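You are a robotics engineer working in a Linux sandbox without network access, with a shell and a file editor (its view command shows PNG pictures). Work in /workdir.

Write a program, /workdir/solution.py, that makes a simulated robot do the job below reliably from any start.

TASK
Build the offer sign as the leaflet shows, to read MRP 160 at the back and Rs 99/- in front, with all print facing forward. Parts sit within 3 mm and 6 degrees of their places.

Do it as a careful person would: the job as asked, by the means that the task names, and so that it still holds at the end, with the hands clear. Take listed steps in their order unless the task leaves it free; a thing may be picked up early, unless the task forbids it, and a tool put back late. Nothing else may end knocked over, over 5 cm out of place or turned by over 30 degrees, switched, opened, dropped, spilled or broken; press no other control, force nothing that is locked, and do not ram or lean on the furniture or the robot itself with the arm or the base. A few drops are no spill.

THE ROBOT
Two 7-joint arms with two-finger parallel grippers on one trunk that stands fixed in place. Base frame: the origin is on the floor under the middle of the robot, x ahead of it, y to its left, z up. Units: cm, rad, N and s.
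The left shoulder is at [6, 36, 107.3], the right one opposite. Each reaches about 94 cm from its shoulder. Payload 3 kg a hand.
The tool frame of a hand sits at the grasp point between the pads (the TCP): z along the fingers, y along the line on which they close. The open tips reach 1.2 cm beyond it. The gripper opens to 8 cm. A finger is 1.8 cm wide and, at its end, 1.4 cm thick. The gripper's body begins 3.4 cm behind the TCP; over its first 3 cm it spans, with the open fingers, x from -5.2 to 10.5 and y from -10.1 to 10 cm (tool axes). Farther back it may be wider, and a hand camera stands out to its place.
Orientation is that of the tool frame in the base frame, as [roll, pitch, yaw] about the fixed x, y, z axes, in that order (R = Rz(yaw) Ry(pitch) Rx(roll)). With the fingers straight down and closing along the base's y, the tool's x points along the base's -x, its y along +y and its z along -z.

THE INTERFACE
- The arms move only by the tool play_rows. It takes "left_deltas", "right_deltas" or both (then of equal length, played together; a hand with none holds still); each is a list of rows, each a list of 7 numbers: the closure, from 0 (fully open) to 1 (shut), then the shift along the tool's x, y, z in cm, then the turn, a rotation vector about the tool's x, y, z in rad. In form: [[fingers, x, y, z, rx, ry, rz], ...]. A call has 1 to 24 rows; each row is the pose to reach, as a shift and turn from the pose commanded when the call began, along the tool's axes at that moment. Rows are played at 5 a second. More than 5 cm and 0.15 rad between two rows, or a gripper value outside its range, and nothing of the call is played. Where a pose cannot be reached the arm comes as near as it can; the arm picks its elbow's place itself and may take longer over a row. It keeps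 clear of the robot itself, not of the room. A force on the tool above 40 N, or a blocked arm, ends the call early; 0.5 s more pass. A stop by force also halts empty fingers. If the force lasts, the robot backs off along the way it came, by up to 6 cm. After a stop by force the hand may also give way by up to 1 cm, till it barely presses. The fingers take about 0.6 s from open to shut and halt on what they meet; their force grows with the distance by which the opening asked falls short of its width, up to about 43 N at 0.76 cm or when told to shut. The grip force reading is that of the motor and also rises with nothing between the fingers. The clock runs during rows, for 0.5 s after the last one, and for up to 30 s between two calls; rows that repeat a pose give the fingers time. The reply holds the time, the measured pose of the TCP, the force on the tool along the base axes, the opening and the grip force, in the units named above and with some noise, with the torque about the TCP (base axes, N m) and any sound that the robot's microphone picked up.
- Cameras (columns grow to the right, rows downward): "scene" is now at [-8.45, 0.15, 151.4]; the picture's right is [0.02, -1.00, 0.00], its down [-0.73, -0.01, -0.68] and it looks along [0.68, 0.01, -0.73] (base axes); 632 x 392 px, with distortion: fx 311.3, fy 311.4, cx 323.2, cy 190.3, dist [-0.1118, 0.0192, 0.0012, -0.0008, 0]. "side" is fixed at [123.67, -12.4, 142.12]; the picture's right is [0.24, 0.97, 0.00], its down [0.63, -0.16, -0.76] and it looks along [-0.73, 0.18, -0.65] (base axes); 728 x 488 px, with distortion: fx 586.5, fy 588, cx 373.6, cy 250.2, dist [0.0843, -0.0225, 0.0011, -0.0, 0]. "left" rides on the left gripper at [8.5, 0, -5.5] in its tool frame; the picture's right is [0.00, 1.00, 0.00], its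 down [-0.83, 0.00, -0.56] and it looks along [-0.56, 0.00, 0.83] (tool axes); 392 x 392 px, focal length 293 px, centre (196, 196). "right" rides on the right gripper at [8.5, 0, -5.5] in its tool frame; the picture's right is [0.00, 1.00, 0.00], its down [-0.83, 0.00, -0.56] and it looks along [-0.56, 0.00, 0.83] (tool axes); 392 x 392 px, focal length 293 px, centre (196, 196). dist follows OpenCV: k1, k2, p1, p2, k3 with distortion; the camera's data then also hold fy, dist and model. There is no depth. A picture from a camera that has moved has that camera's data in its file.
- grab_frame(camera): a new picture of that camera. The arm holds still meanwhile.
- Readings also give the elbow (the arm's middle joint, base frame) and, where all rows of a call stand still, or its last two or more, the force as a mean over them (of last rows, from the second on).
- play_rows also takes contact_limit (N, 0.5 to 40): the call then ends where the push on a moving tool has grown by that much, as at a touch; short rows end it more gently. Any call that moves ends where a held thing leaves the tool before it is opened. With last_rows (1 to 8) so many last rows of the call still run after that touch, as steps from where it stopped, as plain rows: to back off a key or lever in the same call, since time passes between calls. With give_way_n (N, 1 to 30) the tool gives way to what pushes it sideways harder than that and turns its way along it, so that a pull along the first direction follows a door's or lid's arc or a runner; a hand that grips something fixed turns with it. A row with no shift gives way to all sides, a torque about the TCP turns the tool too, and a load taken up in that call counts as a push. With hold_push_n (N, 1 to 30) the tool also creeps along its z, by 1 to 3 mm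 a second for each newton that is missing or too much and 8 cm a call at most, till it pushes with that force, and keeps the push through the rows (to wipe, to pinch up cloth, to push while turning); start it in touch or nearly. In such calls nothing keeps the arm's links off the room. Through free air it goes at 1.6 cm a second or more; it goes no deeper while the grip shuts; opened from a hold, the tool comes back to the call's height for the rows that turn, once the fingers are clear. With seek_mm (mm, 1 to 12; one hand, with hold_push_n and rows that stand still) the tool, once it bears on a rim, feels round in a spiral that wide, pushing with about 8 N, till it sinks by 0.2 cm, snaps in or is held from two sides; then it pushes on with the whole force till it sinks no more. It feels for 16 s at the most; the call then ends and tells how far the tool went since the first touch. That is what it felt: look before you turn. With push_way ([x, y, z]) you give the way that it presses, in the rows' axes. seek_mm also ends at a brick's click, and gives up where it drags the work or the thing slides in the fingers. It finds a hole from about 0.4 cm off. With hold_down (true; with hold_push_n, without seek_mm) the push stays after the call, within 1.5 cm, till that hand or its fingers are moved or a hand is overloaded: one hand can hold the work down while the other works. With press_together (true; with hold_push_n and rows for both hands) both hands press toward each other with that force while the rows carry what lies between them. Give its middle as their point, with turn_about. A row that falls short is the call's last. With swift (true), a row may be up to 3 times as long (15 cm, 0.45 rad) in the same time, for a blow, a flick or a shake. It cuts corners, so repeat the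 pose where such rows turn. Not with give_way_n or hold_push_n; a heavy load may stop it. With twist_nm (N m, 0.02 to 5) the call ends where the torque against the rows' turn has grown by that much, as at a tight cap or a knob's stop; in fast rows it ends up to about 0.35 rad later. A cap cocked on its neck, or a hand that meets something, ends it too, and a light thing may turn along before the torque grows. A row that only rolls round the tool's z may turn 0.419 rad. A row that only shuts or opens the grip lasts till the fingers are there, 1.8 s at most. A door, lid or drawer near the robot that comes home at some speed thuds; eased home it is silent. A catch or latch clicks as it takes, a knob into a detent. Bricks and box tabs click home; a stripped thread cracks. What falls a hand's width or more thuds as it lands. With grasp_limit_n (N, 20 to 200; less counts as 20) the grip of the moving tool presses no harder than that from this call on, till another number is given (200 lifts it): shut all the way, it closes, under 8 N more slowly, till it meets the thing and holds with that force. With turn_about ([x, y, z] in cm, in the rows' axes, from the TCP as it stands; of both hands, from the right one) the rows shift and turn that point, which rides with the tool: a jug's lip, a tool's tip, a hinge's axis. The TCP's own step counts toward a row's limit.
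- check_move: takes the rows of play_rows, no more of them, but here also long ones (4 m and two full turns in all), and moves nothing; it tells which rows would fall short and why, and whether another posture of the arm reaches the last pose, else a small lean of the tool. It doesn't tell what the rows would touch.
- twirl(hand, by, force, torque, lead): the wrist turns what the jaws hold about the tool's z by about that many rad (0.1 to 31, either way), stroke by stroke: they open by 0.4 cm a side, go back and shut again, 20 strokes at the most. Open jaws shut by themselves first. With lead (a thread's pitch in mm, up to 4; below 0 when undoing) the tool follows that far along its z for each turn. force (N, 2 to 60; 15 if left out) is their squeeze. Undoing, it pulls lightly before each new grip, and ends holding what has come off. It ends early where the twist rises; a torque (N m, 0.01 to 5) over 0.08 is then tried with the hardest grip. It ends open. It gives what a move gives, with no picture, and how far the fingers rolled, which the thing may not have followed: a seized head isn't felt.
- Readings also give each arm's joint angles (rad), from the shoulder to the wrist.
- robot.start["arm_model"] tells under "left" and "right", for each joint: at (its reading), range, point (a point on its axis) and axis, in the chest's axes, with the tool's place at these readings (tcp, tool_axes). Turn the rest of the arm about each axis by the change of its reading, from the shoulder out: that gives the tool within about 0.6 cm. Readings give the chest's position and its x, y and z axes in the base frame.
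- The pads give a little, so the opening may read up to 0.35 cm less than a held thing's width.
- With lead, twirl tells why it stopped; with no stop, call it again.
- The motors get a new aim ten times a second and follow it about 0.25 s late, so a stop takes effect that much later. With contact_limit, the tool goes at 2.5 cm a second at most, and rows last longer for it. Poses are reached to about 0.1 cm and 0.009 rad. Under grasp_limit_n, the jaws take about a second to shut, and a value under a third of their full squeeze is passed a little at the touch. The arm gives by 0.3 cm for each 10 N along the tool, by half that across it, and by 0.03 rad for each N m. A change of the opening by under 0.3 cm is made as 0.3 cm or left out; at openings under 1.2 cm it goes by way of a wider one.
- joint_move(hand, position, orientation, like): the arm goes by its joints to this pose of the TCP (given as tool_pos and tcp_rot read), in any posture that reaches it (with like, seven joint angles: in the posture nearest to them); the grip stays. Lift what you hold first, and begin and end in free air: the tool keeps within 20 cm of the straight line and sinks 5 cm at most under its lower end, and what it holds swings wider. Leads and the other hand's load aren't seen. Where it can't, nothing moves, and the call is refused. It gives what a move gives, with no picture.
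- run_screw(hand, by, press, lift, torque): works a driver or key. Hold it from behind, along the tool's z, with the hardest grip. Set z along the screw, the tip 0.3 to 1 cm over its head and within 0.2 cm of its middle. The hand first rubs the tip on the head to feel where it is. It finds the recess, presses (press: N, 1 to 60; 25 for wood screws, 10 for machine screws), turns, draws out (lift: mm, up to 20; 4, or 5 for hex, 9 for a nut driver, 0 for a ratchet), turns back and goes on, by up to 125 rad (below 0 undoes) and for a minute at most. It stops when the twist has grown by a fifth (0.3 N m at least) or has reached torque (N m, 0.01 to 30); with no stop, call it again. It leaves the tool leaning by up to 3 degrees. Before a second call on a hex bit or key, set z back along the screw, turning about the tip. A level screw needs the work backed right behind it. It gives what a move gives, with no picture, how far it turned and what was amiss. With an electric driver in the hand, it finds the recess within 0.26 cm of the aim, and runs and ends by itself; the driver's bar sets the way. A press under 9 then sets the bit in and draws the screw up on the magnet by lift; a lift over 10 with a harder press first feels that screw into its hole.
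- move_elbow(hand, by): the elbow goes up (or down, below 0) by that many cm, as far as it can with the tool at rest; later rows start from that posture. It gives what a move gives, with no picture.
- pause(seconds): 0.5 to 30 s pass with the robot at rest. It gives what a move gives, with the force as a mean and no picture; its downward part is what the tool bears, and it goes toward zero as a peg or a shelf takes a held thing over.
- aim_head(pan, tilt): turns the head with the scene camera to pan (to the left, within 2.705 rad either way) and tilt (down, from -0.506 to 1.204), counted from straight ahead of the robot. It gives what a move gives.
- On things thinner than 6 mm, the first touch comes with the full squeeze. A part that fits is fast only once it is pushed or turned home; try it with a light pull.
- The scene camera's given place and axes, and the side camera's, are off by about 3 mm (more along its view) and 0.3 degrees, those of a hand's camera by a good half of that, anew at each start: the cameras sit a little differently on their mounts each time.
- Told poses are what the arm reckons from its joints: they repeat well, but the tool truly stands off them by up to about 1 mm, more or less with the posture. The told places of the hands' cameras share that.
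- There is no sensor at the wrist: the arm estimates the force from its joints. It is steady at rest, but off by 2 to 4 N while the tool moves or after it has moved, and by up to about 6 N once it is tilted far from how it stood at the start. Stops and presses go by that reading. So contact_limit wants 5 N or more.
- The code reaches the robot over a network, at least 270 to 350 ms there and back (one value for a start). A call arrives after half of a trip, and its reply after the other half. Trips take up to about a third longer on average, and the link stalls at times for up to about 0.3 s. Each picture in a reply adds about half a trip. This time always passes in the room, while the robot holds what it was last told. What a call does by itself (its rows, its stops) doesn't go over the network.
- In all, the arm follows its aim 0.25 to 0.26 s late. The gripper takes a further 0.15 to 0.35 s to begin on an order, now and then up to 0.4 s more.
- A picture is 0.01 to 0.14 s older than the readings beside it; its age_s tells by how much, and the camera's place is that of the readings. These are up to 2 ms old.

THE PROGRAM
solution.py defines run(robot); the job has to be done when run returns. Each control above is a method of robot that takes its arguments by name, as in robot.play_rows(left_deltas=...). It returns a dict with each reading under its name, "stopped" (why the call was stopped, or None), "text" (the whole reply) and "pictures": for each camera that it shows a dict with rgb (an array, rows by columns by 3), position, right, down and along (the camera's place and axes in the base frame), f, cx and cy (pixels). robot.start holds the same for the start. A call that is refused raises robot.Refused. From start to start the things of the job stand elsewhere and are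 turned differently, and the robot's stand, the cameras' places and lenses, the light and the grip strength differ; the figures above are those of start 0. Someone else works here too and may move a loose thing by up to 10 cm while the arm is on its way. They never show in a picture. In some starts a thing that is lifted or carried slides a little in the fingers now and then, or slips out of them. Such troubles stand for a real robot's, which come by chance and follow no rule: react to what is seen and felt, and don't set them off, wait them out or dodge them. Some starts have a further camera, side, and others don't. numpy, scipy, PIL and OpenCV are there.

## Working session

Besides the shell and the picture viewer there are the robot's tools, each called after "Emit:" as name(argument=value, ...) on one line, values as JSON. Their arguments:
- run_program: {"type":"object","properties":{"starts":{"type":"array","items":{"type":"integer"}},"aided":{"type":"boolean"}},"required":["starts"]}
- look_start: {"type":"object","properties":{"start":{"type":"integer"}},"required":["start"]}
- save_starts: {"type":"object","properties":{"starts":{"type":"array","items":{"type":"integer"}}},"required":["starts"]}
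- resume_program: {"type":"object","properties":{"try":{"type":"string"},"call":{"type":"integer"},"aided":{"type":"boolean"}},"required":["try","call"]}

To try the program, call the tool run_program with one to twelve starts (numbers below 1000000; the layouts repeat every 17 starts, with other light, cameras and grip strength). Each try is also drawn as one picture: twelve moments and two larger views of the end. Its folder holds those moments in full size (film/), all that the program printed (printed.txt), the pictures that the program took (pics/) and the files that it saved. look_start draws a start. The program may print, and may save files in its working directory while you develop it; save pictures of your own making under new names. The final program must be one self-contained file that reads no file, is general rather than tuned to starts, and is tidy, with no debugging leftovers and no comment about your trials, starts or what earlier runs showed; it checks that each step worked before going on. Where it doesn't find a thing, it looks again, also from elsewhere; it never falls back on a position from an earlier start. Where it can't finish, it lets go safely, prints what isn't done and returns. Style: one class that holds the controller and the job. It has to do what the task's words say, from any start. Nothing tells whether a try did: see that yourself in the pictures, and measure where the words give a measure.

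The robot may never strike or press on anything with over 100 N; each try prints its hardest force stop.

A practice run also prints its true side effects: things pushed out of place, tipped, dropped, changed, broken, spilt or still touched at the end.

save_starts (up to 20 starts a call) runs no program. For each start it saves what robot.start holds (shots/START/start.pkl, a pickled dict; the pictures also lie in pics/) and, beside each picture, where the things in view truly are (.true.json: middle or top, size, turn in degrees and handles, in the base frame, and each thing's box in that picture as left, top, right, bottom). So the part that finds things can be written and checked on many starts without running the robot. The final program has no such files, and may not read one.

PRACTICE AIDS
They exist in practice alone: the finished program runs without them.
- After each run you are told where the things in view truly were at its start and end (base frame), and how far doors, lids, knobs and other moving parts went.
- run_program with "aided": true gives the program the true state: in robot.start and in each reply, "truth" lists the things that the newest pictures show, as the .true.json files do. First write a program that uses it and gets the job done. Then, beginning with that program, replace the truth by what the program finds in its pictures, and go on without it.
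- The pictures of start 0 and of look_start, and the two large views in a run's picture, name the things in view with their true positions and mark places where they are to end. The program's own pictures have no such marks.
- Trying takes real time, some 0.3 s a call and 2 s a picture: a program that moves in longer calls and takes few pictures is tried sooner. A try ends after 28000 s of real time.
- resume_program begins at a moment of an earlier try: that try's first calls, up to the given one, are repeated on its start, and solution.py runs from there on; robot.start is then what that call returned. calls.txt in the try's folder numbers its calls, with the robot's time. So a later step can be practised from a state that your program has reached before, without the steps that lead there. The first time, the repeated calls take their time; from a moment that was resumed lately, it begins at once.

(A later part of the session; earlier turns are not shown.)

Emit:
run_program(starts=[87,88,82,83], aided=true)

```text
start 87: the program ran to its end; ended at 813 s after 454 calls; force stops 0; side effects: none; picture: runs/038_start87/film.png
truly, at the start (base frame, cm): sign base middle [63.6, 7.9, 76.9], turned 1.0 degrees; red word block middle [84.2, 9.5, 76.3], turned 166.0 degrees; white one block middle [62.5, -0.8, 76.3], turned 178.0 degrees; white six block middle [73.4, -4.8, 76.3], turned 122.0 degrees; white zero block middle [48.6, 8.2, 76.3], turned -89.0 degrees; green word block middle [44.6, 16.7, 76.3], turned -177.0 degrees; yellow nine block middle [65.3, -9.1, 76.3], turned 151.0 degrees; yellow nine block middle [48.1, -2.7, 76.3], turned 144.0 degrees; yellow stroke block middle [87.1, 20.6, 76.3], turned 56.0 degrees; sign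 post middle [76.8, 18.0, 79.3], turned -89.0 degrees; sign post middle [81.6, 18.1, 79.3], turned -89.0 degrees; sign header middle [60.3, 18.2, 77.1], turned -2.0 degrees; sign leaflet middle [66.1, 35.6, 87.3], turned 5.0 degrees; post holder middle [79.2, 18.1, 75.5], turned 91.0 degrees; white eight block middle [48.2, 1.5, 76.3], turned -4.0 degrees; yellow five block middle [77.5, 8.5, 76.3], turned -2.0 degrees
truly, at the end (base frame, cm): sign base middle [63.4, 7.8, 76.9], turned 2.0 degrees; red word block middle [56.8, 8.2, 80.9], turned 1.0 degrees; white one block middle [61.2, 8.3, 80.9], turned 2.0 degrees; white six block middle [65.5, 8.4, 80.9], turned 2.0 degrees; white zero block middle [70.0, 8.5, 80.9], turned 1.0 degrees; green word block middle [56.8, 3.6, 77.1], turned 1.0 degrees; yellow nine block middle [61.3, 3.6, 77.1], turned 1.0 degrees; yellow nine block middle [65.7, 3.8, 77.1], turned 2.0 degrees; yellow stroke block middle [70.0, 3.9, 77.1], turned 2.0 degrees; sign post middle [56.3, 11.9, 81.5], turned -167.0 degrees; sign post middle [70.3, 12.3, 81.5], turned -93.0 degrees; sign header middle [63.2, 12.1, 87.6], turned 2.0 degrees; sign leaflet middle [66.1, 35.6, 87.3], turned 5.0 degrees
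The sign is built.

start 88: the program ran to its end; ended at 583 s after 361 calls; force stops 0; side effects: none; picture: runs/038_start88/film.png
truly, at the start (base frame, cm): sign base middle [61.4, 10.6, 76.9], turned -2.0 degrees; red word block middle [62.9, -7.6, 76.3], turned -163.0 degrees; white one block middle [54.9, -3.5, 76.3], turned -71.0 degrees; white six block middle [62.8, 20.6, 76.3], turned 127.0 degrees; white zero block middle [83.1, -10.1, 76.3], turned 151.0 degrees; green word block middle [42.0, -2.7, 76.3], turned 80.0 degrees; yellow nine block middle [73.0, -10.3, 76.3], turned -95.0 degrees; yellow nine block middle [59.8, -1.9, 76.3], turned -155.0 degrees; yellow stroke block middle [68.3, -4.3, 76.3], turned -150.0 degrees; sign post middle [75.4, 16.9, 79.3], turned -103.0 degrees; sign post middle [80.1, 15.8, 79.3], turned -103.0 degrees; sign header middle [43.0, 13.4, 77.1], turned -56.0 degrees; sign leaflet middle [66.0, 38.0, 87.3], turned -2.0 degrees; white eight block middle [48.2, 1.5, 76.3], turned -4.0 degrees; post holder middle [77.8, 16.4, 75.5], turned 77.0 degrees; yellow five block middle [77.5, 8.5, 76.3], turned -2.0 degrees
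truly, at the end (base frame, cm): sign base middle [61.4, 10.6, 76.9], turned -2.0 degrees; red word block middle [54.8, 11.3, 80.9], turned -2.0 degrees; white one block middle [59.2, 11.2, 80.9], turned -2.0 degrees; white six block middle [63.6, 11.0, 80.9], turned -2.0 degrees; white zero block middle [68.0, 10.9, 80.9], turned -2.0 degrees; green word block middle [54.6, 6.8, 77.1], turned -2.0 degrees; yellow nine block middle [63.4, 6.4, 77.1], turned -2.0 degrees; yellow nine block middle [59.1, 6.6, 77.1], turned -3.0 degrees; yellow stroke block middle [67.8, 6.3, 77.1], turned -2.0 degrees; sign post middle [54.5, 15.2, 81.5], turned -167.0 degrees; sign post middle [68.6, 14.6, 81.5], turned -33.0 degrees; sign header middle [61.6, 14.8, 87.6], turned -2.0 degrees; sign leaflet middle [66.0, 38.0, 87.3], turned -2.0 degrees
The sign is built.

start 82: the program ran to its end; ended at 636 s after 376 calls; force stops 0; side effects: none; picture: runs/038_start82/film.png
truly, at the start (base frame, cm): sign base middle [62.8, 7.1, 76.9], turned 0.0 degrees; red word block middle [82.1, -3.5, 76.3], turned -127.0 degrees; white one block middle [47.5, -7.6, 76.3], turned -36.0 degrees; white six block middle [69.0, -12.1, 76.3], turned -175.0 degrees; white zero block middle [68.0, -2.5, 76.3], turned -142.0 degrees; green word block middle [64.4, -9.7, 76.3], turned 125.0 degrees; yellow nine block middle [75.8, -4.3, 76.3], turned -69.0 degrees; yellow nine block middle [50.1, -2.7, 76.3], turned -153.0 degrees; yellow stroke block middle [86.8, 14.3, 76.3], turned -102.0 degrees; sign post middle [73.4, 18.6, 79.3], turned -64.0 degrees; sign post middle [77.7, 20.7, 79.3], turned -64.0 degrees; sign header middle [56.0, 21.8, 77.1], turned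 8.0 degrees; sign leaflet middle [63.6, 39.4, 87.3], turned 0.0 degrees; white eight block middle [48.2, 1.5, 76.3], turned -4.0 degrees; post holder middle [75.6, 19.7, 75.5], turned 116.0 degrees
truly, at the end (base frame, cm): sign base middle [62.6, 6.9, 76.9], turned 1.0 degrees; red word block middle [56.0, 7.3, 80.9], turned 1.0 degrees; white one block middle [60.4, 7.4, 80.9], turned 1.0 degrees; white six block middle [64.8, 7.4, 80.9], turned 1.0 degrees; white zero block middle [69.2, 7.5, 80.9], turned 0.0 degrees; green word block middle [56.1, 2.8, 77.1], turned 0.0 degrees; yellow nine block middle [60.4, 2.7, 77.1], turned 1.0 degrees; yellow nine block middle [64.9, 2.8, 77.1], turned 1.0 degrees; yellow stroke block middle [69.2, 2.9, 77.1], turned 1.0 degrees; sign post middle [55.5, 11.1, 81.5], turned -148.0 degrees; sign post middle [69.6, 11.3, 81.5], turned 124.0 degrees; sign header middle [62.6, 11.2, 87.6], turned 1.0 degrees; sign leaflet middle [63.6, 39.4, 87.3], turned 0.0 degrees
The sign is built.

start 83: the program ran to its end; ended at 994 s after 533 calls; force stops 0; side effects: none; picture: runs/038_start83/film.png
truly, at the start (base frame, cm): sign base middle [63.5, 7.5, 76.9], turned 175.0 degrees; red word block middle [56.7, 19.3, 76.3], turned -13.0 degrees; white one block middle [49.8, 16.3, 76.3], turned -46.0 degrees; white six block middle [76.4, -2.4, 76.3], turned -8.0 degrees; white zero block middle [41.7, 24.9, 76.3], turned -46.0 degrees; green word block middle [48.5, 0.7, 76.3], turned 4.0 degrees; yellow nine block middle [76.1, 28.5, 76.3], turned -44.0 degrees; yellow nine block middle [42.5, 6.3, 76.3], turned -37.0 degrees; yellow stroke block middle [87.2, 18.7, 76.3], turned -171.0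 degrees; sign post middle [71.7, 22.1, 79.3], turned -113.0 degrees; sign post middle [76.1, 20.2, 79.3], turned -113.0 degrees; sign header middle [57.0, 24.6, 77.1], turned -2.0 degrees; sign leaflet middle [60.1, 42.8, 87.3], turned 2.0 degrees; post holder middle [73.9, 21.1, 75.5], turned 67.0 degrees; white eight block middle [48.2, 6.5, 76.3], turned -4.0 degrees; yellow five block middle [77.5, 13.5, 76.3], turned -2.0 degrees
truly, at the end (base frame, cm): sign base middle [63.4, 7.5, 76.9], turned 176.0 degrees; red word block middle [70.0, 6.6, 80.9], turned 176.0 degrees; white one block middle [65.6, 6.9, 80.9], turned 176.0 degrees; white six block middle [61.2, 7.2, 80.9], turned 176.0 degrees; white zero block middle [56.8, 7.5, 80.9], turned 176.0 degrees; green word block middle [70.3, 11.1, 77.1], turned 176.0 degrees; yellow nine block middle [61.5, 11.8, 77.1], turned 176.0 degrees; yellow nine block middle [65.9, 11.5, 77.1], turned 176.0 degrees; yellow stroke block middle [57.1, 12.1, 77.1], turned 176.0 degrees; sign post middle [56.1, 3.7, 81.5], turned -124.0 degrees; sign post middle [70.1, 2.7, 81.5], turned -166.0 degrees; sign header middle [63.1, 3.3, 87.6], turned 176.0 degrees; sign leaflet middle [60.1, 42.8, 87.3], turned 2.0 degrees
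Setback: the part slipped out of the fingers.
The sign is built.
```

```bash
cd /workdir && cp final_v2.py solution.py; ls runs/037_start87/pics/*.png | sed 's/.*\///; s/.png//' | tr '\n' ' '; echo; awk '{printf "%s:%s%s ", $1, $2, substr($4,1,1)}' runs/037_start87/calls.txt | cut -c1-5200; echo; sed -n 1400,1480p final_v2.py
```

```text
000_left 000_right 000_scene 000_side 007_scene 009_right 012_right 015_right 022_right 025_right 030_right 036_left 040_left 043_left 046_left 052_left 059_left 067_left 074_left 081_left 085_left 088_left 094_left 100_left 105_right 108_right 112_right 115_right 117_right 121_right 127_right 136_right 145_right 151_right 157_right 160_right 168_left 174_left 176_left 178_left 182_left 188_left 190_left 196_left 199_left 201_left 203_left 206_left 211_left 213_left 219_left 224_left 226_left 228_left 231_left 234_left 237_left 242_left 252_right 254_right 256_right 259_right 265_right 270_right 277_right 279_right 281_right 284_right 291_right 294_right 299_right 303_right 305_right 307_right 310_right 317_right 319_right 324_right 327_right 329_right 332_right 335_right 340_right 342_right 350_right 356_right 358_right 360_right 363_right 370_right 372_right 379_right 388_left 390_left 392_left 396_left 400_left 402_left 408_left 410_left 412_left 414_left 417_left 420_left 422_left 427_left 430_left 432_left 434_left 437_left 441_left 443_left 448_left 452_left 455_left 457_left 461_left 465_left 470_left 475_left 481_left 488_left 490_left 492_left 495_left 497_left 499_left 504_left 510_left 513_left 515_left 520_left 525_left 530_right 532_right 537_right 542_right 545_right 548_right 
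1:1.1p 2:4.5p 3:5.9p 4:9.3p 5:10.8a 6:11.1g 7:13.8p 8:14.1g 9:17.1p 10:17.4g 11:19.8p 12:22.0p 13:22.3g 14:23.7m 15:25.9p 16:27.2m 17:30.2p 18:30.5g 19:32.1m 20:35.1p 21:35.4g 22:38.6p 23:40.8p 24:41.2g 25:42.7m 26:44.9p 27:47.1p 28:49.8p 29:50.1g 30:52.6p 31:54.9p 32:55.2g 33:57.7p 34:58.0g 35:60.5p 36:62.7p 37:63.0g 38:65.4p 39:66.5m 40:68.7p 41:69.0g 42:83.1m 43:85.8p 44:88.4p 45:90.8p 46:91.1g 47:95.7p 48:99.0p 49:100.2p 50:108.0p 51:111.0p 52:111.3g 53:114.9p 54:117.2p 55:119.4p 56:121.8p 57:122.1g 58:123.7p 59:125.7p 60:127.1m 61:130.1p 62:133.0p 63:133.3g 64:135.7p 65:137.9p 66:138.3g 67:139.9m 68:142.1p 69:142.4g 70:144.0m 71:146.2p 72:147.4m 73:149.6p 74:149.9g 75:151.4m 76:153.7p 77:155.2m 78:157.4p 79:157.7g 80:160.1p 81:162.4p 82:165.1p 83:165.4g 84:167.8m 85:170.6p 86:170.9g 87:173.3p 88:175.7p 89:176.0g 90:178.6p 91:180.8p 92:181.1g 93:184.3p 94:184.6g 95:187.1p 96:189.3p 97:189.6g 98:211.4m 99:215.2p 100:218.1p 101:219.7p 102:220.1g 103:222.6m 104:225.6p 105:228.4p 106:231.3p 107:234.2p 108:236.6p 109:236.9g 110:238.9m 111:241.9p 112:244.7p 113:247.6p 114:248.7m 115:251.6p 116:252.6p 117:252.9g 118:255.2m 119:257.8p 120:260.2p 121:262.4p 122:264.0p 123:264.3g 124:266.2m 125:268.2p 126:270.0p 127:271.5p 128:271.8g 129:275.2p 130:277.6p 131:277.9g 132:280.0m 133:283.1p 134:285.4p 135:287.6p 136:289.8p 137:291.4p 138:291.7g 139:296.6p 140:299.2p 141:301.4p 142:303.7p 143:304.1g 144:306.7p 145:307.0g 146:308.8p 147:309.1g 148:310.8p 149:312.5p 150:313.7p 151:314.0g 152:315.9m 153:318.5p 154:321.1p 155:323.5p 156:323.8g 157:325.5p 158:325.8g 159:327.0p 160:329.2p 161:331.1p 162:333.1p 163:333.4g 164:335.4p 165:337.0p 166:337.3g 167:339.9p 168:340.2g 169:342.1p 170:342.4g 171:344.4p 172:345.6p 173:345.9g 174:349.1p 175:351.7p 176:354.4p 177:354.7g 178:356.4p 179:356.7g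 180:357.9p 181:359.8p 182:365.9p 183:367.7p 184:369.7p 185:370.0g 186:372.2m 187:374.8p 188:376.4p 189:376.8g 190:379.4p 191:379.7g 192:381.5p 193:381.8g 194:383.9p 195:385.1p 196:385.4g 197:388.7p 198:391.3p 199:391.6g 200:393.3p 201:393.6g 202:394.9p 203:397.1p 204:398.9p 205:400.9p 206:401.3g 207:409.2m 208:411.2p 209:413.2p 210:414.6m 211:418.0p 212:420.6p 213:423.0p 214:424.7p 215:425.0g 216:427.7p 217:428.1g 218:429.9p 219:430.2g 220:432.3p 221:434.2p 222:434.5g 223:437.9p 224:440.5p 225:442.9p 226:446.2p 227:446.5g 228:448.2p 229:450.0p 230:452.1p 231:454.1p 232:454.4g 233:456.4m 234:458.8p 235:460.1m 236:462.3p 237:463.9p 238:464.2g 239:466.8p 240:467.1g 241:469.0p 242:469.3g 243:471.3p 244:472.5p 245:472.9g 246:474.8m 247:477.4p 248:480.0p 249:482.7p 250:483.8m 251:486.4p 252:486.7g 253:488.5p 254:488.8g 255:490.0p 256:492.0p 257:493.9p 258:495.9p 259:496.2g 260:498.1m 261:500.1p 262:501.8p 263:502.1g 264:504.7p 265:505.0g 266:506.9p 267:507.2g 268:509.2p 269:510.4p 270:510.7g 271:512.6m 272:515.4p 273:518.1p 274:520.7p 275:522.5p 276:522.8g 277:524.5p 278:524.8g 279:526.0p 280:527.6p 281:529.5p 282:531.5p 283:531.9g 284:535.0p 285:536.6p 286:536.9g 287:539.6p 288:539.9g 289:541.8p 290:542.1g 291:544.1p 292:545.3p 293:545.6g 294:547.6m 295:550.5p 296:553.3p 297:556.1p 298:556.5g 299:558.2p 300:558.5g 301:559.9p 302:562.0p 303:565.5p 304:566.5p 305:568.3p 306:570.3p 307:570.6g 308:572.6m 309:575.6p 310:578.5p 311:581.3p 312:582.9p 313:583.2g 314:585.8p 315:586.2g 316:588.0p 317:588.4g 318:590.4p 319:591.6p 320:591.9g 321:595.3p 322:597.9p 323:600.4p 324:603.0p 325:605.0p 326:605.3g 327:607.0p 328:607.3g 329:608.5p 330:610.4p 331:613.4p 332:614.4p 333:616.2p 334:618.2p 335:618.5g 336:627.4m 337:630.1p 338:632.5p 339:635.0p 340:638.1p 341:641.1p 342:642.7p 343:643.0g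 344:645.6p 345:646.0g 346:647.8p 347:648.1g 348:649.8p 349:651.4p 350:652.6p 351:652.9g 352:656.0p 353:658.2p 354:660.1p 355:660.4g 356:662.2p 357:662.5g 358:663.7p 359:665.5p 360:667.2p 361:669.2p 362:669.5g 363:674.2p 364:674.5g 365:677.1p 366:677.4g 367:679.3p 368:679.6g 369:681.6p 370:683.3p 371:683.6g 372:686.8p 373:689.2p 374:689.5g 375:691.2p 376:691.5g 377:692.8p 378:696.0p 379:697.8p 380:699.8p 381:700.1g 382:704.4p 383:704.7g 384:708.1p 385:708.4g 386:710.2p 387:710.5g 388:712.6p 389:714.2p 390:714.5g 391:717.8p 392:720.4p 393:723.0p 394:723.3g 395:725.0p 396:725.4g 397:726.8p 398:730.0p 399:731.8p 400:733.9p 401:734.2g 402:736.6m 403:738.8p 404:741.0p 405:741.4g 406:744.0p 407:744.3g 408:746.3p 409:746.6g 410:748.4p 411:750.2p 412:751.5p 413:751.8g 414:755.2p 415:757.6p 416:760.4p 417:760.8g 418:762.2p 419:764.0p 420:766.3p 421:768.3p 422:768.6g 423:770.5m 424:772.9p 425:775.1p 426:776.8p 427:777.1g 428:780.5p 429:782.0m 430:784.6p 431:786.2p 432:786.5g 433:790.1p 434:792.8p 435:795.2p 436:796.6m 437:799.0p 438:800.6p 439:800.9g 440:803.5p 441:803.9g 442:805.7p 443:806.0g 444:807.8p 445:809.0p 446:809.3g 447:812.6p 448:813.0g 449:814.6p 450:815.0g 451:816.2p 452:818.7p 453:820.3p 454:822.3p 455:822.6g 456:824.6p 457:826.2p 458:828.5p 459:830.7p 460:831.0g 461:833.4p 462:835.6p 463:836.0g 464:838.5p 465:838.9g 466:840.2m 467:842.4p 468:843.7m 469:846.0p 470:846.3g 471:847.9m 472:850.1p 473:851.2m 474:853.4p 475:853.8g 476:855.1m 477:857.3p 478:859.5p 479:862.1p 480:862.4g 481:864.6p 482:864.9g 483:867.3p 484:868.7m 485:870.9p 486:871.2g 487:872.6m 488

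            return None
        costs = self.pose_cost(hand, np.array([shifted(goal, 2.0 * UP) for goal in goals]), 2.0, boxes, 1.0)
        for index in np.argsort(costs, kind="stable")[:40:8]:
            goal = goals[index]
            if (np.isfinite(costs[index]) and swept_gaps(goal[None], HAND_BOXES, boxes)[0] > 0.3
                    and self.view_from(hand, shifted(goal, CLEAR * UP), 2.0)):
                self.pose_in(self.look(hand), self.base)
                self.line(hand, shifted(goal, 2.0 * UP), contact_limit=8)
                rise = self.touch(hand, goal, 0.15, 7) - 0.8
                met = self.state["stopped"]
                self.rise(hand, HOVER, 3.0)
                return rise if met and abs(rise) < 0.75 else None
        return None

    def refine_cameras(self, things, pictures, rise=None):
        corrections, rise = calibrate(things, pictures, rise)
        self.mounts = {hand: self.mounts[hand] @ corrections[hand] for hand in HANDS}
        self.table += rise

    def move_base(self, pose):
        """Note where the base stands now, and with it all that sits in it."""
        self.base.pose = upright(*pose[:2, 3], self.table + 2.9, yaw_of(pose))
        for slot in self.slots:
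            slot.owner = self.base
            if slot.part:
                slot.part.pose = home_of(slot)

    def locate_base(self, pictures):
        base = find_base(pictures, self.table, boxes_of(slot.part for slot in self.slots if slot.part), self.base)
        if base is None:
            raise RuntimeError("the base is not to be seen")
        self.table = self.table if self.base else base.pose[2, 3] - 2.9
        self.base = base
        self.move_base(base.pose)

    def locate_holder(self, pictures):
        if self.holder and self.stays(self.holder, pictures):
            return
        others = [item for item in self.things() if item is not self.holder]
        tops = find_parts(pictures, "post", "grey", STANDING, [self.table + 0.6], self.bare > 0, others)
        self.holder = find_holder(pictures, tops[:4], self.table, boxes_of(others)) or self.holder

    def stays(self, item, pictures):
        """Whether the pictures show a thing about where it was; if so, its pose is fitted to them."""
        seen, others = altered(item), self.boxes_but(item)
        quality = align(seen, pictures, others, leeway(item))
        if not is_there(seen, quality, pictures, others):
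            return False
        item.pose = seen.pose
        return True

    def pose_in(self, picture, item, place=(0.0, 0.0, 0.0)):
        """The pose of the base or the holder, as the picture shows it around a place on it; it must not have moved."""
        seen, boxes = altered(item), self.boxes_but(item, self.held and self.held.part)
        if self.held:
            boxes += boxes_of([altered(self.held.part, pose=picture.tool @ self.held.pose)])
        shown, pivot = in_sight(seen, [picture], boxes), frame(carry(seen.pose, np.multiply(place, (1, 1, 0))))
        if shown < 20:
            return seen.pose
        quality = align(seen, [picture], boxes, (0.12, 0.12, 0.04, 0.001, 0.001, 0.008), pivot)
        if quality < (0.52 if shown > 45 else 0.4):
            raise RuntimeError(f"the {item.kind} is not where it should be")
        return seen.pose

    def check_parts(self, pictures):
        """Forget the parts that are no longer where they were."""
        kept = [part for part in self.loose() if self.stays(part, pictures)]
        for slot in self.slots[::-1]:
            bears_header = slot.kind == "post" and self.slots[-1].part
            if slot.part and not bears_header and not self.sits(slot, slot.part, pictures, self.base.pose):
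                slot.part = None
        self.parts = kept + [slot.part for slot in self.slots if slot.part]
        self.locate_holder(pictures)

    def unseen(self):
        """How many parts are not accounted for."""
        return sum(self.stock.values()) - len(self.parts)

    def find_missing(self, pictures):
        """Search for the parts that are not accounted for, wherever they may have been put or come to rest."""
        missing = self.stock - Counter((part.kind, part.colour, part.label) for part in self.parts)
```

```bash
cd /workdir && sed -n 1480,1800p final_v2.py
```

```text
        missing = self.stock - Counter((part.kind, part.colour, part.label) for part in self.parts)
        floors = [self.table + 2.9 + top for top in (-2.9, *(top for _, top in ROWS))]
        ceiling = np.maximum(self.ceiling, fall_map(self.inside, 0 * self.bare, [self.base]))
        for (kind, colour), count in Counter(sort[:2] for sort in sorted(missing.elements(), key=str)[::-1]).items():
            places = [slot for slot in self.slots + holes_of(self.holder) if slot.kind == kind and not slot.part]
            for find, *where in ((find_in, places), (find_flat, floors, ceiling), (find_tumbled, floors, ceiling)):
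                found = find(pictures, kind, colour, *where, self.things())[:count] if count else []
                self.parts, count = self.parts + found, count - len(found)

    def take_stock(self):
        """Note which parts there are, which are in their places and where the others stand."""
        self.stock |= Counter((part.kind, part.colour, part.label) for part in self.parts if part.label)
        for part in self.loose():
            for slot in self.slots:
                if not slot.part and part.label == slot.label and is_near(part.pose, home_of(slot), 0.35, 0.08):
                    slot.part = part
        for item in self.spares():
            if item.pose[2, 2] > 0.99 and name_of(item) not in self.shifted:
                self.stands[name_of(item)] = item.pose
        if not all(slot.part for slot in self.slots if slot.kind == "post"):
            self.slots[-1].part = None

    def read(self, part, picture):
        """Add what a picture shows of a part's print. Once that is sure, name the part and turn its frame to it."""
        if part.label:
            return
        fits, clarity = print_evidence(part, picture, self.boxes_but(part))
        worth = np.minimum(clarity / 6, 1)[:, None] ** 2
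        part.evidence = part.evidence + worth * (-np.log(1 - np.clip(fits, 0, 0.97) ** 2) - 0.3)
        second, best = np.sort(part.evidence.ravel())[-2:]
        if best > (0.7 if part.kind == "block" else 0.25) and best - second > 0.25:
            turn, index = np.unravel_index(part.evidence.argmax(), part.evidence.shape)
            part.pose, part.label = part.pose @ HALF_TURNS[turn], LABELS[part.kind, part.colour][index]

    def loose(self):
        return [part for part in self.parts if not any(slot.part is part for slot in self.slots)]

    def spares(self):
        """The movable things that are no part of the sign."""
        return [item for item in (self.holder, *self.parts) if item and self.is_spare(item)]

    def read_closely(self):
        """Look at unread parts from nearby."""
        eyes = []
        for _ in range(24):
            unread = [part for part in self.parts if not part.label and sum(owner is part for owner, _ in eyes) < 4]
            views = [(*view, part) for part in unread
                     for view in self.reading_views(part, [eye for owner, eye in eyes if owner is part])]
            for _, hand, goal, part in sorted(views, key=lambda view: -view[0])[:12]:
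                if self.view_from(hand, goal):
                    break
            else:
                return
            eyes.append((part, carry(goal, CAMERA_PLACE)))
            picture = self.look(hand)
            self.pose_in(picture, self.base)
            for other in unread:
                seen = altered(other)
                if align(seen, [picture], self.boxes_but(other), leeway(other)) > 0.5:
                    other.pose = seen.pose
                    self.read(other, picture)

    def reading_views(self, part, used):
        """Good places to see the face that may bear the print, as (merit, hand, tool pose)."""
        half, others, views = part.shape.half, self.boxes_but(part), []
        for turn, index in ((HALF_TURNS[0], [0, 2]), (HALF_TURNS[3], [1, 3])):
            pose, hope = part.pose @ turn, np.clip(part.evidence[index].max(), -0.6, 0.1)
            face = carry(pose, [(x * half[0], -half[1], z * half[2]) for x in (-0.6, 0.6) for z in (-0.35, 0.2, 0.75)])
            for azimuth, rise, distance in itertools.product(round_turn(20),
                                                             np.radians((35, 45, 55, 65, 75)), (14, 18, 23)):
                way = np.array([-np.cos(azimuth) * np.cos(rise), -np.sin(azimuth) * np.cos(rise), np.sin(rise)])
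                eye, frontal = face.mean(0) + distance * way, -way @ pose[:3, 1]
                if frontal < 0.25 or any(length(eye - other) < 6 for other in used):
                    continue
                shown = 1 - hidden(eye, face, others, 0.2).mean()
                merit = min(293 * frontal / distance, 10) * shown ** 3 * np.exp(4 * hope) - distance / 100
                views += [(merit, viewing(eye, azimuth, rise + tip)) for tip in (0.2, -0.1) if merit > 1]
        result = []
        for hand in HANDS if views else ():
            costs = self.pose_cost(hand, np.array([pose for _, pose in views]), 8.0, self.boxes_but(), 1.6)
            ranked = [(merit - cost - 3 * (hand != self.hand) - 0.03 * apart(pose, self.tool(hand))[0], hand, pose)
                      for (merit, pose), cost in zip(views, costs) if np.isfinite(cost)]
            result += sorted(ranked, key=lambda view: -view[0])[:3]
        return result

    def sits(self, slot, part, pictures, owner):
        """Whether the pictures show the part home in its place, given the pose of the thing that has the place."""
        home, others = owner @ slot.pose, self.boxes_but(part)
        seen, turn = altered(part, pose=home), 0.001 if part.kind == "post" else 0.015
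        quality = align(seen, pictures, others, (0.08, 0.08, 0.4, 0.015, 0.015, turn))
        found = is_there(seen, quality, pictures, others) if len(pictures) > 2 else quality > 0.45
        return found and is_near(seen.pose, home, 0.35, 0.08)

    # Planning

    def holds(self, part, boxes, skews=SQUARE):
        """The grasps that have room, cheapest first."""
        grasps, own, result = grasps_of(part, skews), boxes_of([part]), []
        for room in {grasp.room for grasp in grasps}:
            some = [grasp for grasp in grasps if grasp.room == room]
            poses = part.pose @ np.array([grasp.approach for grasp in some])
            swung = poses @ np.linalg.inv([grasp.grasp for grasp in some])
            fits = ((swept_gaps(poses, HAND_BOXES, own) > 0.3)
                    & (swept_gaps(poses, finger_boxes(room + 1.0), own) > 0.1)
                    & (swept_gaps(swung, part.shape.boxes, boxes) > min(gap_between(own, boxes), 0) - 0.2))
            some, poses = list(itertools.compress(some, fits)), poses[fits]
            for hand in HANDS if some else ():
                costs = self.pose_cost(hand, poses, room + 0.5, boxes, 0.1) + 0.4 * (hand != self.hand)
                failures = sum(length((poses - pose)[:, :3].reshape(-1, 12)) < 0.8
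                               for other, pose in self.failed if other == hand)
                costs += np.where(failures < 3, 2.0 * failures, np.inf)
                result += [altered(grasp, part=part, hand=hand, slot=None, cost=grasp.cost + cost)
                           for grasp, cost in zip(some, costs) if np.isfinite(cost)]
        return by_cost(result)

    def pair(self, holds, goals, boxes, least, count, shorts=(0.0,)):
        """Moves that set a held part down at one of the goals, or short of it, cheapest first."""
        moves = []
        for hand, width in {(hold.hand, hold.width) for hold in holds} if goals else ():
            some = [hold for hold in holds if (hold.hand, hold.width) == (hand, width)]
            poses = goals[0] @ np.array([hold.grasp for hold in some])
            costs = np.array([hold.cost for hold in some]) + lean_cost(poses)
            costs += 10 * np.maximum(poses[:, 2, :3] @ CAMERA_AXIS + 0.4, 0)
            gaps = swept_gaps(poses, HAND_BOXES + finger_boxes(width), [self.table_box()]) + max(shorts)
            costs[(gaps < 0.3) | (np.abs(poses[:, 2, 1]) > 0.4)] = np.inf
            options = [(some[index], costs[index] + short, goal, short) for index in np.argsort(costs)[:count]
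                       if np.isfinite(costs[index]) for goal in goals for short in shorts]
            if not options:
                continue
            poses = np.array([shifted(goal, short * UP) @ hold.grasp for hold, _, goal, short in options])
            extra = self.pose_cost(hand, poses, width + 0.45, boxes, least)
            moves += [altered(hold, cost=cost + more, goal=goal)
                      for (hold, cost, goal, _), more in zip(options, extra) if np.isfinite(more)]
        return by_cost(moves)

    def seatings(self, holds, slot, boxes):
        """Moves of a part straight into its place, cheapest first."""
        home = home_of(slot)
        if slot.kind == "post":
            goals = [home @ frame(turn=yaw * UP) for yaw in round_turn(15)]
            moves = [move for turn in HALF_TURNS[:2]
                     for move in self.pair(holds, [goal @ turn for goal in goals], boxes, 0.1, 12, (0.0, 1.2))]
        else:
            moves = self.pair(holds, [home], boxes, 0.0, 40, (0.0, 0.3, 0.6) if slot.kind == "block" else (0.0,))
        return by_cost(altered(move, slot=slot) for move in moves)

    def workable(self, move):
        """Whether the arm finds its way to the part, and with the part to the goal."""
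        start = self.aims[move.hand] if self.held else move.part.pose @ move.approach
        if not self.held and not self.way_to(move.hand, shifted(start, HOVER * UP), move.room + 0.5):
            return False
        held = SimpleNamespace(part=move.part, pose=inverse(move.grasp))
        return bool(self.route(move.hand, start, over_goal(move) @ move.grasp, move.width, held))

    def first_workable(self, moves):
        return next(filter(self.workable, moves[:4] + moves[4::len(moves) // 8 + 1]), None)

    def free_goals(self, part, rest, boxes):
        """Poses in this attitude on the bare table with room all round, near the part and the base.

        Poses in which the part has already been found to be of no use are left out."""
        half = np.abs(rest[:3, :3]) @ part.shape.half
        spots = grid(np.arange(30, 85, 3.0), np.arange(-24, 34, 3.0), [self.table + half[2]])
        spots = spots[(map_value(self.bare, spots) > 2.5) & (map_value(self.inside, spots) > 4.0)]
        room = np.minimum(point_gaps(spots, boxes).min(1), map_value(self.inside, spots))
        costs = (0.03 * length(spots - part.pose[:3, 3]) + 0.03 * length(spots - self.base.pose[:3, 3])
                 + 0.5 * np.maximum(7 - room, 0))
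        footprint, goals = grid((-1, -0.5, 0, 0.5, 1), (-1, 1), [0]) * half, []
        for spot in spots[np.argsort(costs)]:
            poses = np.array([upright(*spot, yaw) for yaw in yaw_of(self.base.pose) + round_turn(30)])
            gaps = swept_gaps(poses @ rest, part.shape.boxes, boxes, 3.0)
            goals += [pose @ rest for pose, gap in zip(poses, gaps)
                      if gap > 2.8 and map_value(self.bare, carry(pose, footprint)).min() > 1.2
                      and not any(is_near(pose @ rest, other, 4.0, 0.3) for other in part.left)]
            if len(goals) > 300:
                break
        return goals

    def set_downs(self, holds, rests, boxes, later=()):
        """Moves to free spots on the table in one of these attitudes, cheapest first."""
        moves = []
        for rest in rests if holds else ():
            goals = self.free_goals(holds[0].part, rest, boxes + list(later))
            low = np.abs(rest[2, :3]) @ holds[0].part.shape.half < 2
            moves += self.pair(holds, goals, boxes, 0.3, 8, (0.0, 0.5) if low else (0.0,))
        return by_cost(moves)

    def staging(self, holds, rests, later, onward):
        """A move to a free spot among the later boxes from which one of the onward moves can be made, or None."""
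        best, tried = None, []
        for move in self.set_downs(holds, rests, self.boxes_but(holds[0].part), later) if holds else ():
            if len(tried) >= 24 or (best and move.cost + 1.0 > best.cost):
                break
            if sum(apart(move.goal, goal)[1] < 0.1 for goal in tried) >= 2 or any(goal is move.goal for goal in tried):
                continue
            tried.append(move.goal)
            for second in onward(self.holds(altered(move.part, pose=move.goal), later), later)[:1]:
                whole = altered(move, cost=move.cost + second.cost + 2)
                if cheapest([best, whole]) is whole and self.workable(whole):
                    best = whole
        return best

    def best_move(self, holds, slot):
        """The best move with one of these grasps of a part: into its place, or to a spot on the way there."""
        if not holds:
            return None
        boxes = self.boxes_but(holds[0].part)
        direct = self.first_workable(self.seatings(holds, slot, boxes))
        if slot.kind == "post" or direct and direct.cost < 9:
            return direct
        staged = self.staging(holds, STANDING, boxes, lambda some, later: self.seatings(some, slot, later))
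        return cheapest([direct, staged])

    def uprights(self, holds, boxes):
        """Moves that leave a part upright: a post in the holder, any other on the table."""
        if not holds or holds[0].part.kind != "post":
            return self.set_downs(holds, STANDING, boxes)
        holes = [hole for hole in holes_of(self.holder) if point_gaps(home_of(hole)[:3, 3], boxes).min() > 0.5]
        return by_cost(move for hole in holes for move in self.seatings(holds, hole, boxes))

    def perches(self, holds, boxes):
        """Moves that stand a lying block on the back of the base, where a leaning hand has more room."""
        lying = [hold for hold in holds if hold.part.kind == "block" and abs(hold.part.pose[2, 2]) < 0.5]
        goals = [self.base.pose @ upright(x, 3.7, 5.2, yaw) for x in (-3, 0, 3) for yaw in round_turn(30)]
        return self.pair(lying, goals, boxes, 0.3, 8)

    def aside(self, holds):
        """A move that sets a part down in the open: upright, or else so that the next move gets it nearer to that."""
        if not holds:
            return None
        part = holds[0].part
        boxes = self.boxes_but(part)
        lying, inverted = (LYING[:2], []) if part.kind == "post" else (LYING, RESTS[-1:])
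        for onward in (self.uprights, self.perches):
            move = (self.first_workable(onward(holds, boxes))
                    or cheapest(self.staging(holds, [rest], boxes, onward) for rest in lying))
            if move:
                return move
        return (self.first_workable(self.set_downs(holds, lying, boxes))
                or self.staging(holds, inverted, boxes, lambda some, later: self.set_downs(some, lying, later))
                or self.first_workable(self.set_downs(holds, inverted, boxes)))

    def slides(self, part):
        """Moves that slide a lying part along with the finger tips, cheapest first."""
        boxes, moves = self.boxes_but(part), []
        least = min(gap_between(boxes_of([part]), boxes), 0.0) - 0.25
        for (poses, way, bearing), hand in itertools.product(slides_of(part), HANDS):
            costs = self.pose_cost(hand, poses, SHUT, boxes, 0.1)
            for distance in np.arange(1.5, 20, 1.5):
                goal = shifted(part.pose, distance * way)
                costs = np.maximum(costs, self.pose_cost(hand, frame(distance * way) @ poses, SHUT, boxes, 0.1))
                best, corners = np.argmin(costs + lean_cost(poses)), carry(goal, CORNERS * part.shape.half)
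                if (np.isinf(costs[best]) or swept_gaps(goal[None], part.shape.boxes, boxes)[0] < least
                        or map_value(self.inside, corners).min() < 3 or not map_value(self.ceiling, corners).all()):
                    break
                moves.append(SimpleNamespace(part=part, hand=hand, approach=inverse(part.pose) @ poses[best],
                                             grasp=None, bearing=bearing, goal=goal, slot=None,
                                             cost=costs[best] + lean_cost(poses[best]) + 0.3 * distance))
        return by_cost(moves)

    def sliding_out(self, part):
        """A slide that brings a shut-in part to where it can be taken with room to spare, or None."""
        roomy = [(pose, half + (0.5, 0.5, 0.0)) for pose, half in self.boxes_but(part)]
        moves = self.slides(part) if np.abs(part.pose[2, :3]).max() > 0.995 else []
        for skews, move in itertools.product((SQUARE, SKEWED), moves[::len(moves) // 30 + 1]):
            holds = self.holds(altered(part, pose=move.goal), roomy, skews)
            if (len(holds) > 3 and self.way_to(move.hand, shifted(part.pose @ move.approach, HOVER * UP), SHUT)
                    and any(self.way_to(hold.hand, shifted(move.goal @ hold.approach, HOVER * UP), hold.room + 0.5)
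                            for hold in holds[:4])):
                return move
        return None

    def making_room(self, part):
        """A move that takes a neighbour out of a shut-in part's way, the sign's own parts first; or None."""
        own, around = boxes_of([part]), [(part.pose, part.shape.half + 9.0)]
        near = [other for other in self.loose() if other is not part and other.kind != "post"]
        if self.holder and gap_between(boxes_of([self.holder]), boxes_of(self.parts)) > -0.3:
            near.append(self.holder)
        for other in sorted(near, key=lambda other: gap_between(boxes_of([other]), own) + 10 * self.is_spare(other)):
            if gap_between(boxes_of([other]), own) < (5 if self.is_spare(other) else 8):
                boxes = self.boxes_but(other)
                move = self.first_workable(self.set_downs(self.holds(other, boxes), STANDING, boxes, around))
                if move:
                    return move
        return None

    def undoing(self, part):
        """A move that takes the last seated part out again, if one has fallen where these shut it in; or None."""
        seated = [slot.part for slot in self.slots[::-1] if slot.part]
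        for other in seated if self.holds(part, self.boxes_but(part, *seated), SQUARE + SKEWED) else ():
            move = self.aside(self.holds(other, self.boxes_but(other), SQUARE + PINCHED))
            if move:
                return move
        return None

    def is_spare(self, item):
        return not any(slot.label == item.label for slot in self.slots)

    def next_move(self, slot):
        """The next move towards filling this place; parts that lie on the base go first."""
        strays = [part for part in self.loose() if part.pose[2, 3] > self.table + 2.6
                  and gap_between(boxes_of([part]), boxes_of([self.base])) < 0.3]
        parts = (strays or [part for part in self.loose() if part.label == slot.label]
                 or [part for part in self.loose() if not part.label and part.colour == slot.colour])
        if not parts:
            raise RuntimeError(f"the {name_of(slot)} is not to be seen")
        for skews in (SQUARE, SKEWED, PINCHED):
            holds = [self.holds(part, self.boxes_but(part), skews) for part in parts]
            move = (cheapest(self.best_move(some, slot) for some, part in zip(holds, parts) if part.label == slot.label)
                    or cheapest(self.aside(some) for some, part in zip(holds, parts) if not self.stands_free(part)))
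            if move:
                return move
        move = (cheapest(map(self.sliding_out, parts)) or cheapest(map(self.undoing, strays))
                or cheapest(map(self.making_room, parts)))
        if move is None:
            raise RuntimeError(f"no way to take hold of the {name_of(parts[0])}")
        return move

    def stands_free(self, part):
        """Whether a part is read and stands upright where it was laid out, so that setting it aside gains nothing."""
        return bool(part.label) and part.pose[2, 2] > 0.99 and part.pose[2, 3] < self.table + part.shape.half[2] + 1
```

```bash
cd /workdir && sed -n 1800,2103p final_v2.py
```

```text
        return bool(part.label) and part.pose[2, 2] > 0.99 and part.pose[2, 3] < self.table + part.shape.half[2] + 1

    def boxes_at(self, slot, part):
        """What will stand around when this part's turn comes."""
        things, gone = [], [part]
        for earlier in self.slots[:[other is slot for other in self.slots].index(True)]:
            fitting = [other for other in self.loose() if other.label == earlier.label
                       and not any(other is one for one in gone)]
            if not earlier.part:
                gone += fitting[:1]
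                things.append(thing(earlier.kind, home_of(earlier)))
        return self.boxes_but(*gone) + boxes_of(things)

    def early_move(self):
        """A move for a part that the growing sign would shut in, or None."""
        for slot in [slot for slot in self.slots if not slot.part and slot.kind != "post"][1:]:
            for part in [part for part in self.loose() if part.label == slot.label and self.stands_free(part)]:
                later = self.boxes_at(slot, part)
                holds = self.holds(part, later)
                if not holds or holds[0].cost > 7:
                    move = self.staging(self.holds(part, self.boxes_but(part)), STANDING, later,
                                        lambda some, boxes: self.seatings(some, slot, boxes))
                    if move and (not holds or move.cost < holds[0].cost + 6):
                        return move
        return None

    # Handling

    def confirm(self, part, earlier=()):
        """Look at a part and fit its pose; unless hidden, it has to be about where it was. Returns the pictures."""
        seen, others, pictures = altered(part), self.boxes_but(part), [*earlier, self.look(self.hand)]
        if not earlier:
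            self.pose_in(pictures[-1], self.base)
        quality = align(seen, pictures[-1:], others, leeway(part))
        if quality < (0.4 if part.kind == "post" else 0.5):
            if in_sight(part, pictures[-1:], others) < 12:
                return pictures
            raise RuntimeError(f"the {name_of(part)} is not where it should be")
        if earlier:
            align(seen, pictures, others, np.maximum(leeway(part), (0, 0, 0.15, 0, 0, 0)))
        part.pose = seen.pose
        return pictures

    def finger_room(self, pose, width, part):
        """The widest useful opening that the neighbours leave at this pose."""
        gap = swept_gaps(pose[None], finger_boxes(width), self.boxes_but(part))[0]
        return min(width + float(np.clip(2 * (gap - 0.4), 0.5, 1.4)), 8.0)

    def pick(self, move):
        """Take hold of a part and lift it clear; returns the hold as it turned out."""
        hand, part = move.hand, move.part
        opening = self.finger_room(part.pose @ move.approach, move.room, part)
        back = way_back(part, part.pose @ move.approach)
        self.travel(hand, shifted(part.pose @ move.approach, HOVER * back), opening)
        pictures = self.confirm(part)
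        self.line(hand, shifted(part.pose @ move.approach, 2.0 * back), 1.0, contact_limit=8)
        pictures = self.confirm(part, pictures)
        goal = part.pose @ move.approach
        if swept_gaps(goal[None], finger_boxes(opening), [self.table_box()])[0] < 0.5:
            self.touch(hand, shifted(goal, -0.6 * UP), 0.3, 6)
            self.rise(hand, 0.15)
        else:
            self.line(hand, goal, 1.0, contact_limit=8)
        found = inverse(self.confirm(part, pictures)[-1].tool) @ part.pose
        square, width = between_pads(part, found)
        if move.room > width + 0.1:
            self.narrow(hand, width + 0.6)
        self.set_opening(hand, 0.0)
        if not width - 0.45 < self.opening(hand) < min(move.room, width + 1.0) + 0.3:
            raise RuntimeError(f"the fingers missed the {name_of(part)}")
        self.held = SimpleNamespace(part=part, pose=square, grasped=square, width=self.opening(hand), stuck=False)
        self.rise(hand, 3.5 if part.kind == "post" and part.pose[2, 2] > 0.7 else 1.3)
        cocked = [blend(found, square, share) for share in (0.0, 0.5)] if self.opening(hand) > width + 0.05 else []
        shoved = [shifted(square, (x, 0, z))
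                  for x, z in ((0, 0), (-0.5, 0), (0.5, 0), (-1, 0), (1, 0), (0, 0.5), (0, 1))]
        self.measure_hold([(square, (0.1, 0.12, 0.08, 0.015, 0.02, 0.015), 0.0)]
                          + [(pose, (0.15, 0.15, 0.15, 0.07, 0.05, 0.07), 0.3) for pose in cocked]
                          + [(pose, (0.2, 0.15, 0.25, 0.02, 0.08, 0.02), 1.0) for pose in shoved])
        self.held.grasped = self.held.pose
        return self.hold()

    def hold(self):
        """The present grasp, as the plans take it."""
        return SimpleNamespace(part=self.held.part, hand=self.hand, grasp=inverse(self.held.pose),
                               width=self.held.width + 0.1, slot=None, cost=0.0)

    def measure_hold(self, guesses):
        """Look at the held part and fit its pose in the hand from guesses of (pose, spread, doubt).

        A doubted guess has to explain clearly more of the outline than the others."""
        picture, held = self.look(self.hand), self.held
        tool, others, fits = picture.tool, self.boxes_but(held.part), []
        for pose, spread, doubt in guesses:
            seen = altered(held.part, pose=tool @ pose)
            quality = align(seen, [picture], others, spread, tool)
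            merit = quality - doubt * (0.1 + 3 / (in_sight(seen, [picture], others) + 1))
            if merit > (0.65 if doubt else 0.45) and point_gaps(carry(tool, 0.35 * UP), boxes_of([seen]))[0] < 0.8:
                fits.append((merit, inverse(tool) @ seen.pose))
                if merit > 0.88:
                    break
        if fits:
            held.pose = max(fits, key=lambda fit: fit[0])[1]
        return picture

    def check_hold(self, doubt=1.0):
        """See whether the held part has slid down or swung in the fingers; returns the picture."""
        held, down = self.held, unit(-self.tool(self.hand)[2, :3] * (1, 0, 1))
        guesses = [(pose, (0.04, 0.015, 0.05, 0.002, 0.008, 0.002), 0.0) for pose in (held.pose, held.grasped)]
        guesses += [(between_pads(held.part, held.pose)[0], (0.1, 0.1, 0.1, 0.015, 0.02, 0.015), 0.7 * doubt)]
        for slide, swing in itertools.product((0.0, 0.45, 0.9, 1.35), (0.0, -0.09, 0.09, -0.18, 0.18)):
            pose = frame(turn=(0, swing, 0)) @ shifted(held.grasped, slide * down)
            spread = (0.06, 0.03, 0.2, 0.005, 0.04 if swing else 0.015, 0.005)
            guesses.append((pose, spread, doubt * (0.6 + 0.4 * slide + 3 * abs(swing))))
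        return self.measure_hold(guesses)

    def insert(self, move):
        """Steer the held part over its place by sight and lower it in as far as the hand has room."""
        hand, slot = move.hand, move.slot
        place = inverse(slot.owner.pose) @ move.goal
        for attempt in range(4):
            for _ in range(2):
                picture = self.check_hold(0.6 if attempt else 1.0)
                home = self.pose_in(picture, slot.owner, slot.pose[:3, 3]) @ place @ inverse(self.held.pose)
                self.line(hand, shifted(home, (slot.depth + 0.5) * UP), 1.0, contact_limit=10)
            shorts = np.arange(-0.1, slot.depth - 0.3, 0.1)
            poses = np.array([shifted(move.goal, short * UP) for short in shorts]) @ inverse(self.held.pose)
            clear = swept_gaps(poses, HAND_BOXES + finger_boxes(self.held.width), self.boxes_but(move.part)) > 0.1
            if not clear.any():
                raise RuntimeError(f"no room for the hand at the place of the {name_of(slot)}")
            goal = shifted(home, shorts[clear.argmax()] * UP)
            if self.touch(hand, goal, 0.3, 10) > 0.3 and (slot.kind != "post" or attempt > 1):
                self.play(hand, [self.aims[hand]] * 3, hold_push_n=8, seek_mm=3, push_way=(-home[2, :3]).tolist())
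                self.rise(hand, goal[2, 3] - self.aims[hand][2, 3])
            if self.tool(hand)[2, 3] < max(goal[2, 3] + 0.3, home[2, 3] + slot.depth / 2):
                return
            self.rise(hand, home[2, 3] + slot.depth + 1.0 - self.aims[hand][2, 3])
        raise RuntimeError(f"the {name_of(slot)} does not go in")

    def lower(self, move):
        """Lower the held part till it bears on the table, or as far as the hand's body has room."""
        self.check_hold()
        goal = move.goal @ inverse(self.held.pose)
        self.line(move.hand, shifted(goal, 1.0 * UP), 1.0, contact_limit=10)
        room = swept_gaps(goal[None], HAND_BOXES, [self.table_box()])[0]
        self.touch(move.hand, shifted(goal, max(-0.3, 0.2 - room) * UP), 0.3, 7)

    def release(self, hand):
        """Open the fingers and draw the hand straight up."""
        part, self.held = self.held and self.held.part, None
        self.set_opening(hand, self.finger_room(self.tool(hand), self.opening(hand), part))
        self.rise(hand, min(HOVER, self.table + 25 - self.tool(hand)[2, 3]))

    def put(self, move):
        """Bring the held part to the goal of the move, let go and see that it stands there."""
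        hand, part, slot = move.hand, move.part, move.slot
        self.travel(hand, over_goal(move) @ inverse(self.held.pose))
        if slot is None:
            self.lower(move)
            part.pose = move.goal
            self.release(hand)
            self.confirm(part)
            return
        self.insert(move)
        slot.part, part.pose = part, home_of(slot)
        self.release(hand)
        picture = self.look(hand)
        owner = self.pose_in(picture, slot.owner, slot.pose[:3, 3])
        if in_sight(part, [picture], self.boxes_but(part)) > 15 and not self.sits(slot, part, [picture], owner):
            raise RuntimeError(f"the {name_of(slot)} does not sit in its place")
        if slot.owner is self.base:
            self.move_base(owner)

    def slide(self, move):
        """Slide a lying part along, with the shut finger tips on it or behind it."""
        hand, part = move.hand, move.part
        self.travel(hand, shifted(part.pose @ move.approach, HOVER * UP), SHUT)
        self.confirm(part)
        self.line(hand, shifted(part.pose @ move.approach, 1.2 * UP), 1.0, contact_limit=8)
        self.touch(hand, shifted(part.pose @ move.approach, -0.6 * move.bearing * UP), 0.2, 6)
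        self.line(hand, shifted(self.aims[hand], -0.15 * move.bearing * UP))
        self.touch(hand, shifted(self.aims[hand], move.goal[:3, 3] - part.pose[:3, 3]), 0.4, 15)
        self.rise(hand, HOVER)
        part.pose = move.goal
        self.confirm(part)

    def carry_out(self, move):
        """Make a move; if the part lies otherwise in the fingers than planned, choose its goal anew."""
        self.moves += 1
        if not move.slot and move.part.pose[2, 2] < 0.9:
            move.part.left += (move.part.pose,)
        self.shifted.add(name_of(move.part))
        for slot in self.slots:
            slot.part = None if slot.part is move.part else slot.part
        if move.grasp is None:
            self.slide(move)
            return
        self.failed.append((move.hand, move.part.pose @ move.approach))
        hold = self.pick(move)
        if not (is_near(hold.grasp, move.grasp, 0.5, 0.08) and self.workable(altered(move, grasp=hold.grasp))):
            move = move.slot and self.best_move([hold], move.slot) or self.aside([hold])
            if move is None:
                raise RuntimeError(f"the {name_of(hold.part)} lies badly in the fingers")
        self.put(move)
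        self.failed.pop()
        if move.part.colour and not move.part.label:
            move.part.evidence = 0 * move.part.evidence
            self.read_closely()

    def free_hand(self):
        """After a setback: set down what the hand holds, and draw the hand back."""
        if self.held:
            move = None if self.held.stuck else self.aside([self.hold()])
            self.held.stuck = True
            if move:
                self.put(move)
            else:
                self.let_go()
        elif self.hand:
            self.release(self.hand)

    def let_go(self):
        """Lower what the hand holds straight down till it bears on something, and let go of it."""
        here = self.aims[self.hand]
        self.touch(self.hand, shifted(here, (self.table + 1 - here[2, 3]) * UP), 1.0, 7)
        self.release(self.hand)

    # Building

    def assemble(self):
        """Take what the sign would shut in out of its way, then fill the places in the leaflet's order."""
        for _ in self.slots:
            move = self.early_move()
            if move is None:
                break
            self.carry_out(move)
        tries = Counter()
        while not all(slot.part for slot in self.slots):
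            index, slot = next((index, slot) for index, slot in enumerate(self.slots) if not slot.part)
            tries[index] += 1
            if tries[index] > 8:
                raise RuntimeError(f"the {name_of(slot)} does not get to its place")
            self.carry_out(self.next_move(slot))

    def way_home(self, item, stand):
        """The next move that brings a spare thing back to its stand, if that is known, or else upright; or None."""
        boxes = self.boxes_but(item)
        holds = self.holds(item, boxes) or self.holds(item, boxes, SKEWED)
        goals = [shifted(stand, shift) for shift in (0 * UP, *(2 * spokes(8)))] if stand is not None else []
        goals = [goal for goal in goals if swept_gaps(goal[None], item.shape.boxes, boxes)[0] > 0.3]
        moves = self.pair(holds, goals[:1], boxes, 0.2, 40) or self.pair(holds, goals, boxes, 0.2, 40)
        move = self.first_workable(moves)
        if move or item.pose[2, 2] > 0.9:
            return move
        return self.aside(holds) or self.sliding_out(item)

    def restore_spares(self):
        """Put what was moved aside or knocked over, and is no part of the sign, back where it stood."""
        for item in self.spares():
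            for _ in range(4):
                stand = self.stands.get(name_of(item))
                if item.pose[2, 2] > 0.9 and (stand is None or is_near(item.pose, stand, 3.0, 0.3)):
                    break
                move = self.way_home(item, stand)
                if move is None:
                    print(f"The {name_of(item)} cannot be put back.")
                    break
                self.carry_out(move)

    def work(self):
        """Work till a look from all sides finds nothing left to do. After a setback look anew, from other places."""
        idle = 0
        for offset in OFFSETS * 6:
            moves = self.moves
            try:
                self.free_hand()
                self.survey(offset)
                if self.unseen() > 0 and not idle:
                    raise RuntimeError("a part is not to be seen")
                self.assemble()
                self.restore_spares()
                if self.moves == moves:
                    return
            except (RuntimeError, ValueError, self.robot.Refused) as setback:
                print(f"Setback: {setback}.")
            idle = idle + 1 if self.moves == moves else 0
            if idle > len(OFFSETS):
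                return

    def build(self):
        """Do the job, bring the hands clear and tell how it stands."""
        self.work()
        try:
            if self.held:
                self.let_go()
            if self.hand:
                self.travel(self.hand, PARKS[self.hand], 8.0)
        except (RuntimeError, ValueError, self.robot.Refused) as setback:
            print(f"The arm is not back at rest: {setback}.")
        missing = [name_of(slot) for slot in self.slots if not slot.part]
        print(f"Not in place: {', '.join(missing)}." if missing else "The sign is built.")


def run(robot):
    SignBuilder(robot).build()
```

```bash
cd /workdir && cat > probe.py <<'EOF'
def run(robot):
    print({k: v for k, v in robot.start.items() if k in ("t", "stopped", "left_tool_pos", "left_wrist_force", "left_opening", "right_tool_pos", "right_wrist_force", "right_opening")})
    print(robot.start["text"][:300])
EOF
cp probe.py solution.py
python - <<'EOF'
import cv2,numpy as np
ims=[cv2.imread(f'runs/037_start87/pics/{n}.png') for n in ('059_left','067_left','074_left')]+[cv2.imread(f'runs/038_start87/pics/{n}.png') for n in ('059_left','067_left','074_left')]
import os
print([i is None for i in ims])
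ims=[i if i is not None else np.zeros((392,392,3),np.uint8) for i in ims]
cv2.imwrite('/tmp/cmp.png',np.vstack([np.hstack(ims[:3]),np.hstack(ims[3:])]))
EOF
```

```text
[False, False, False, False, False, False]
```

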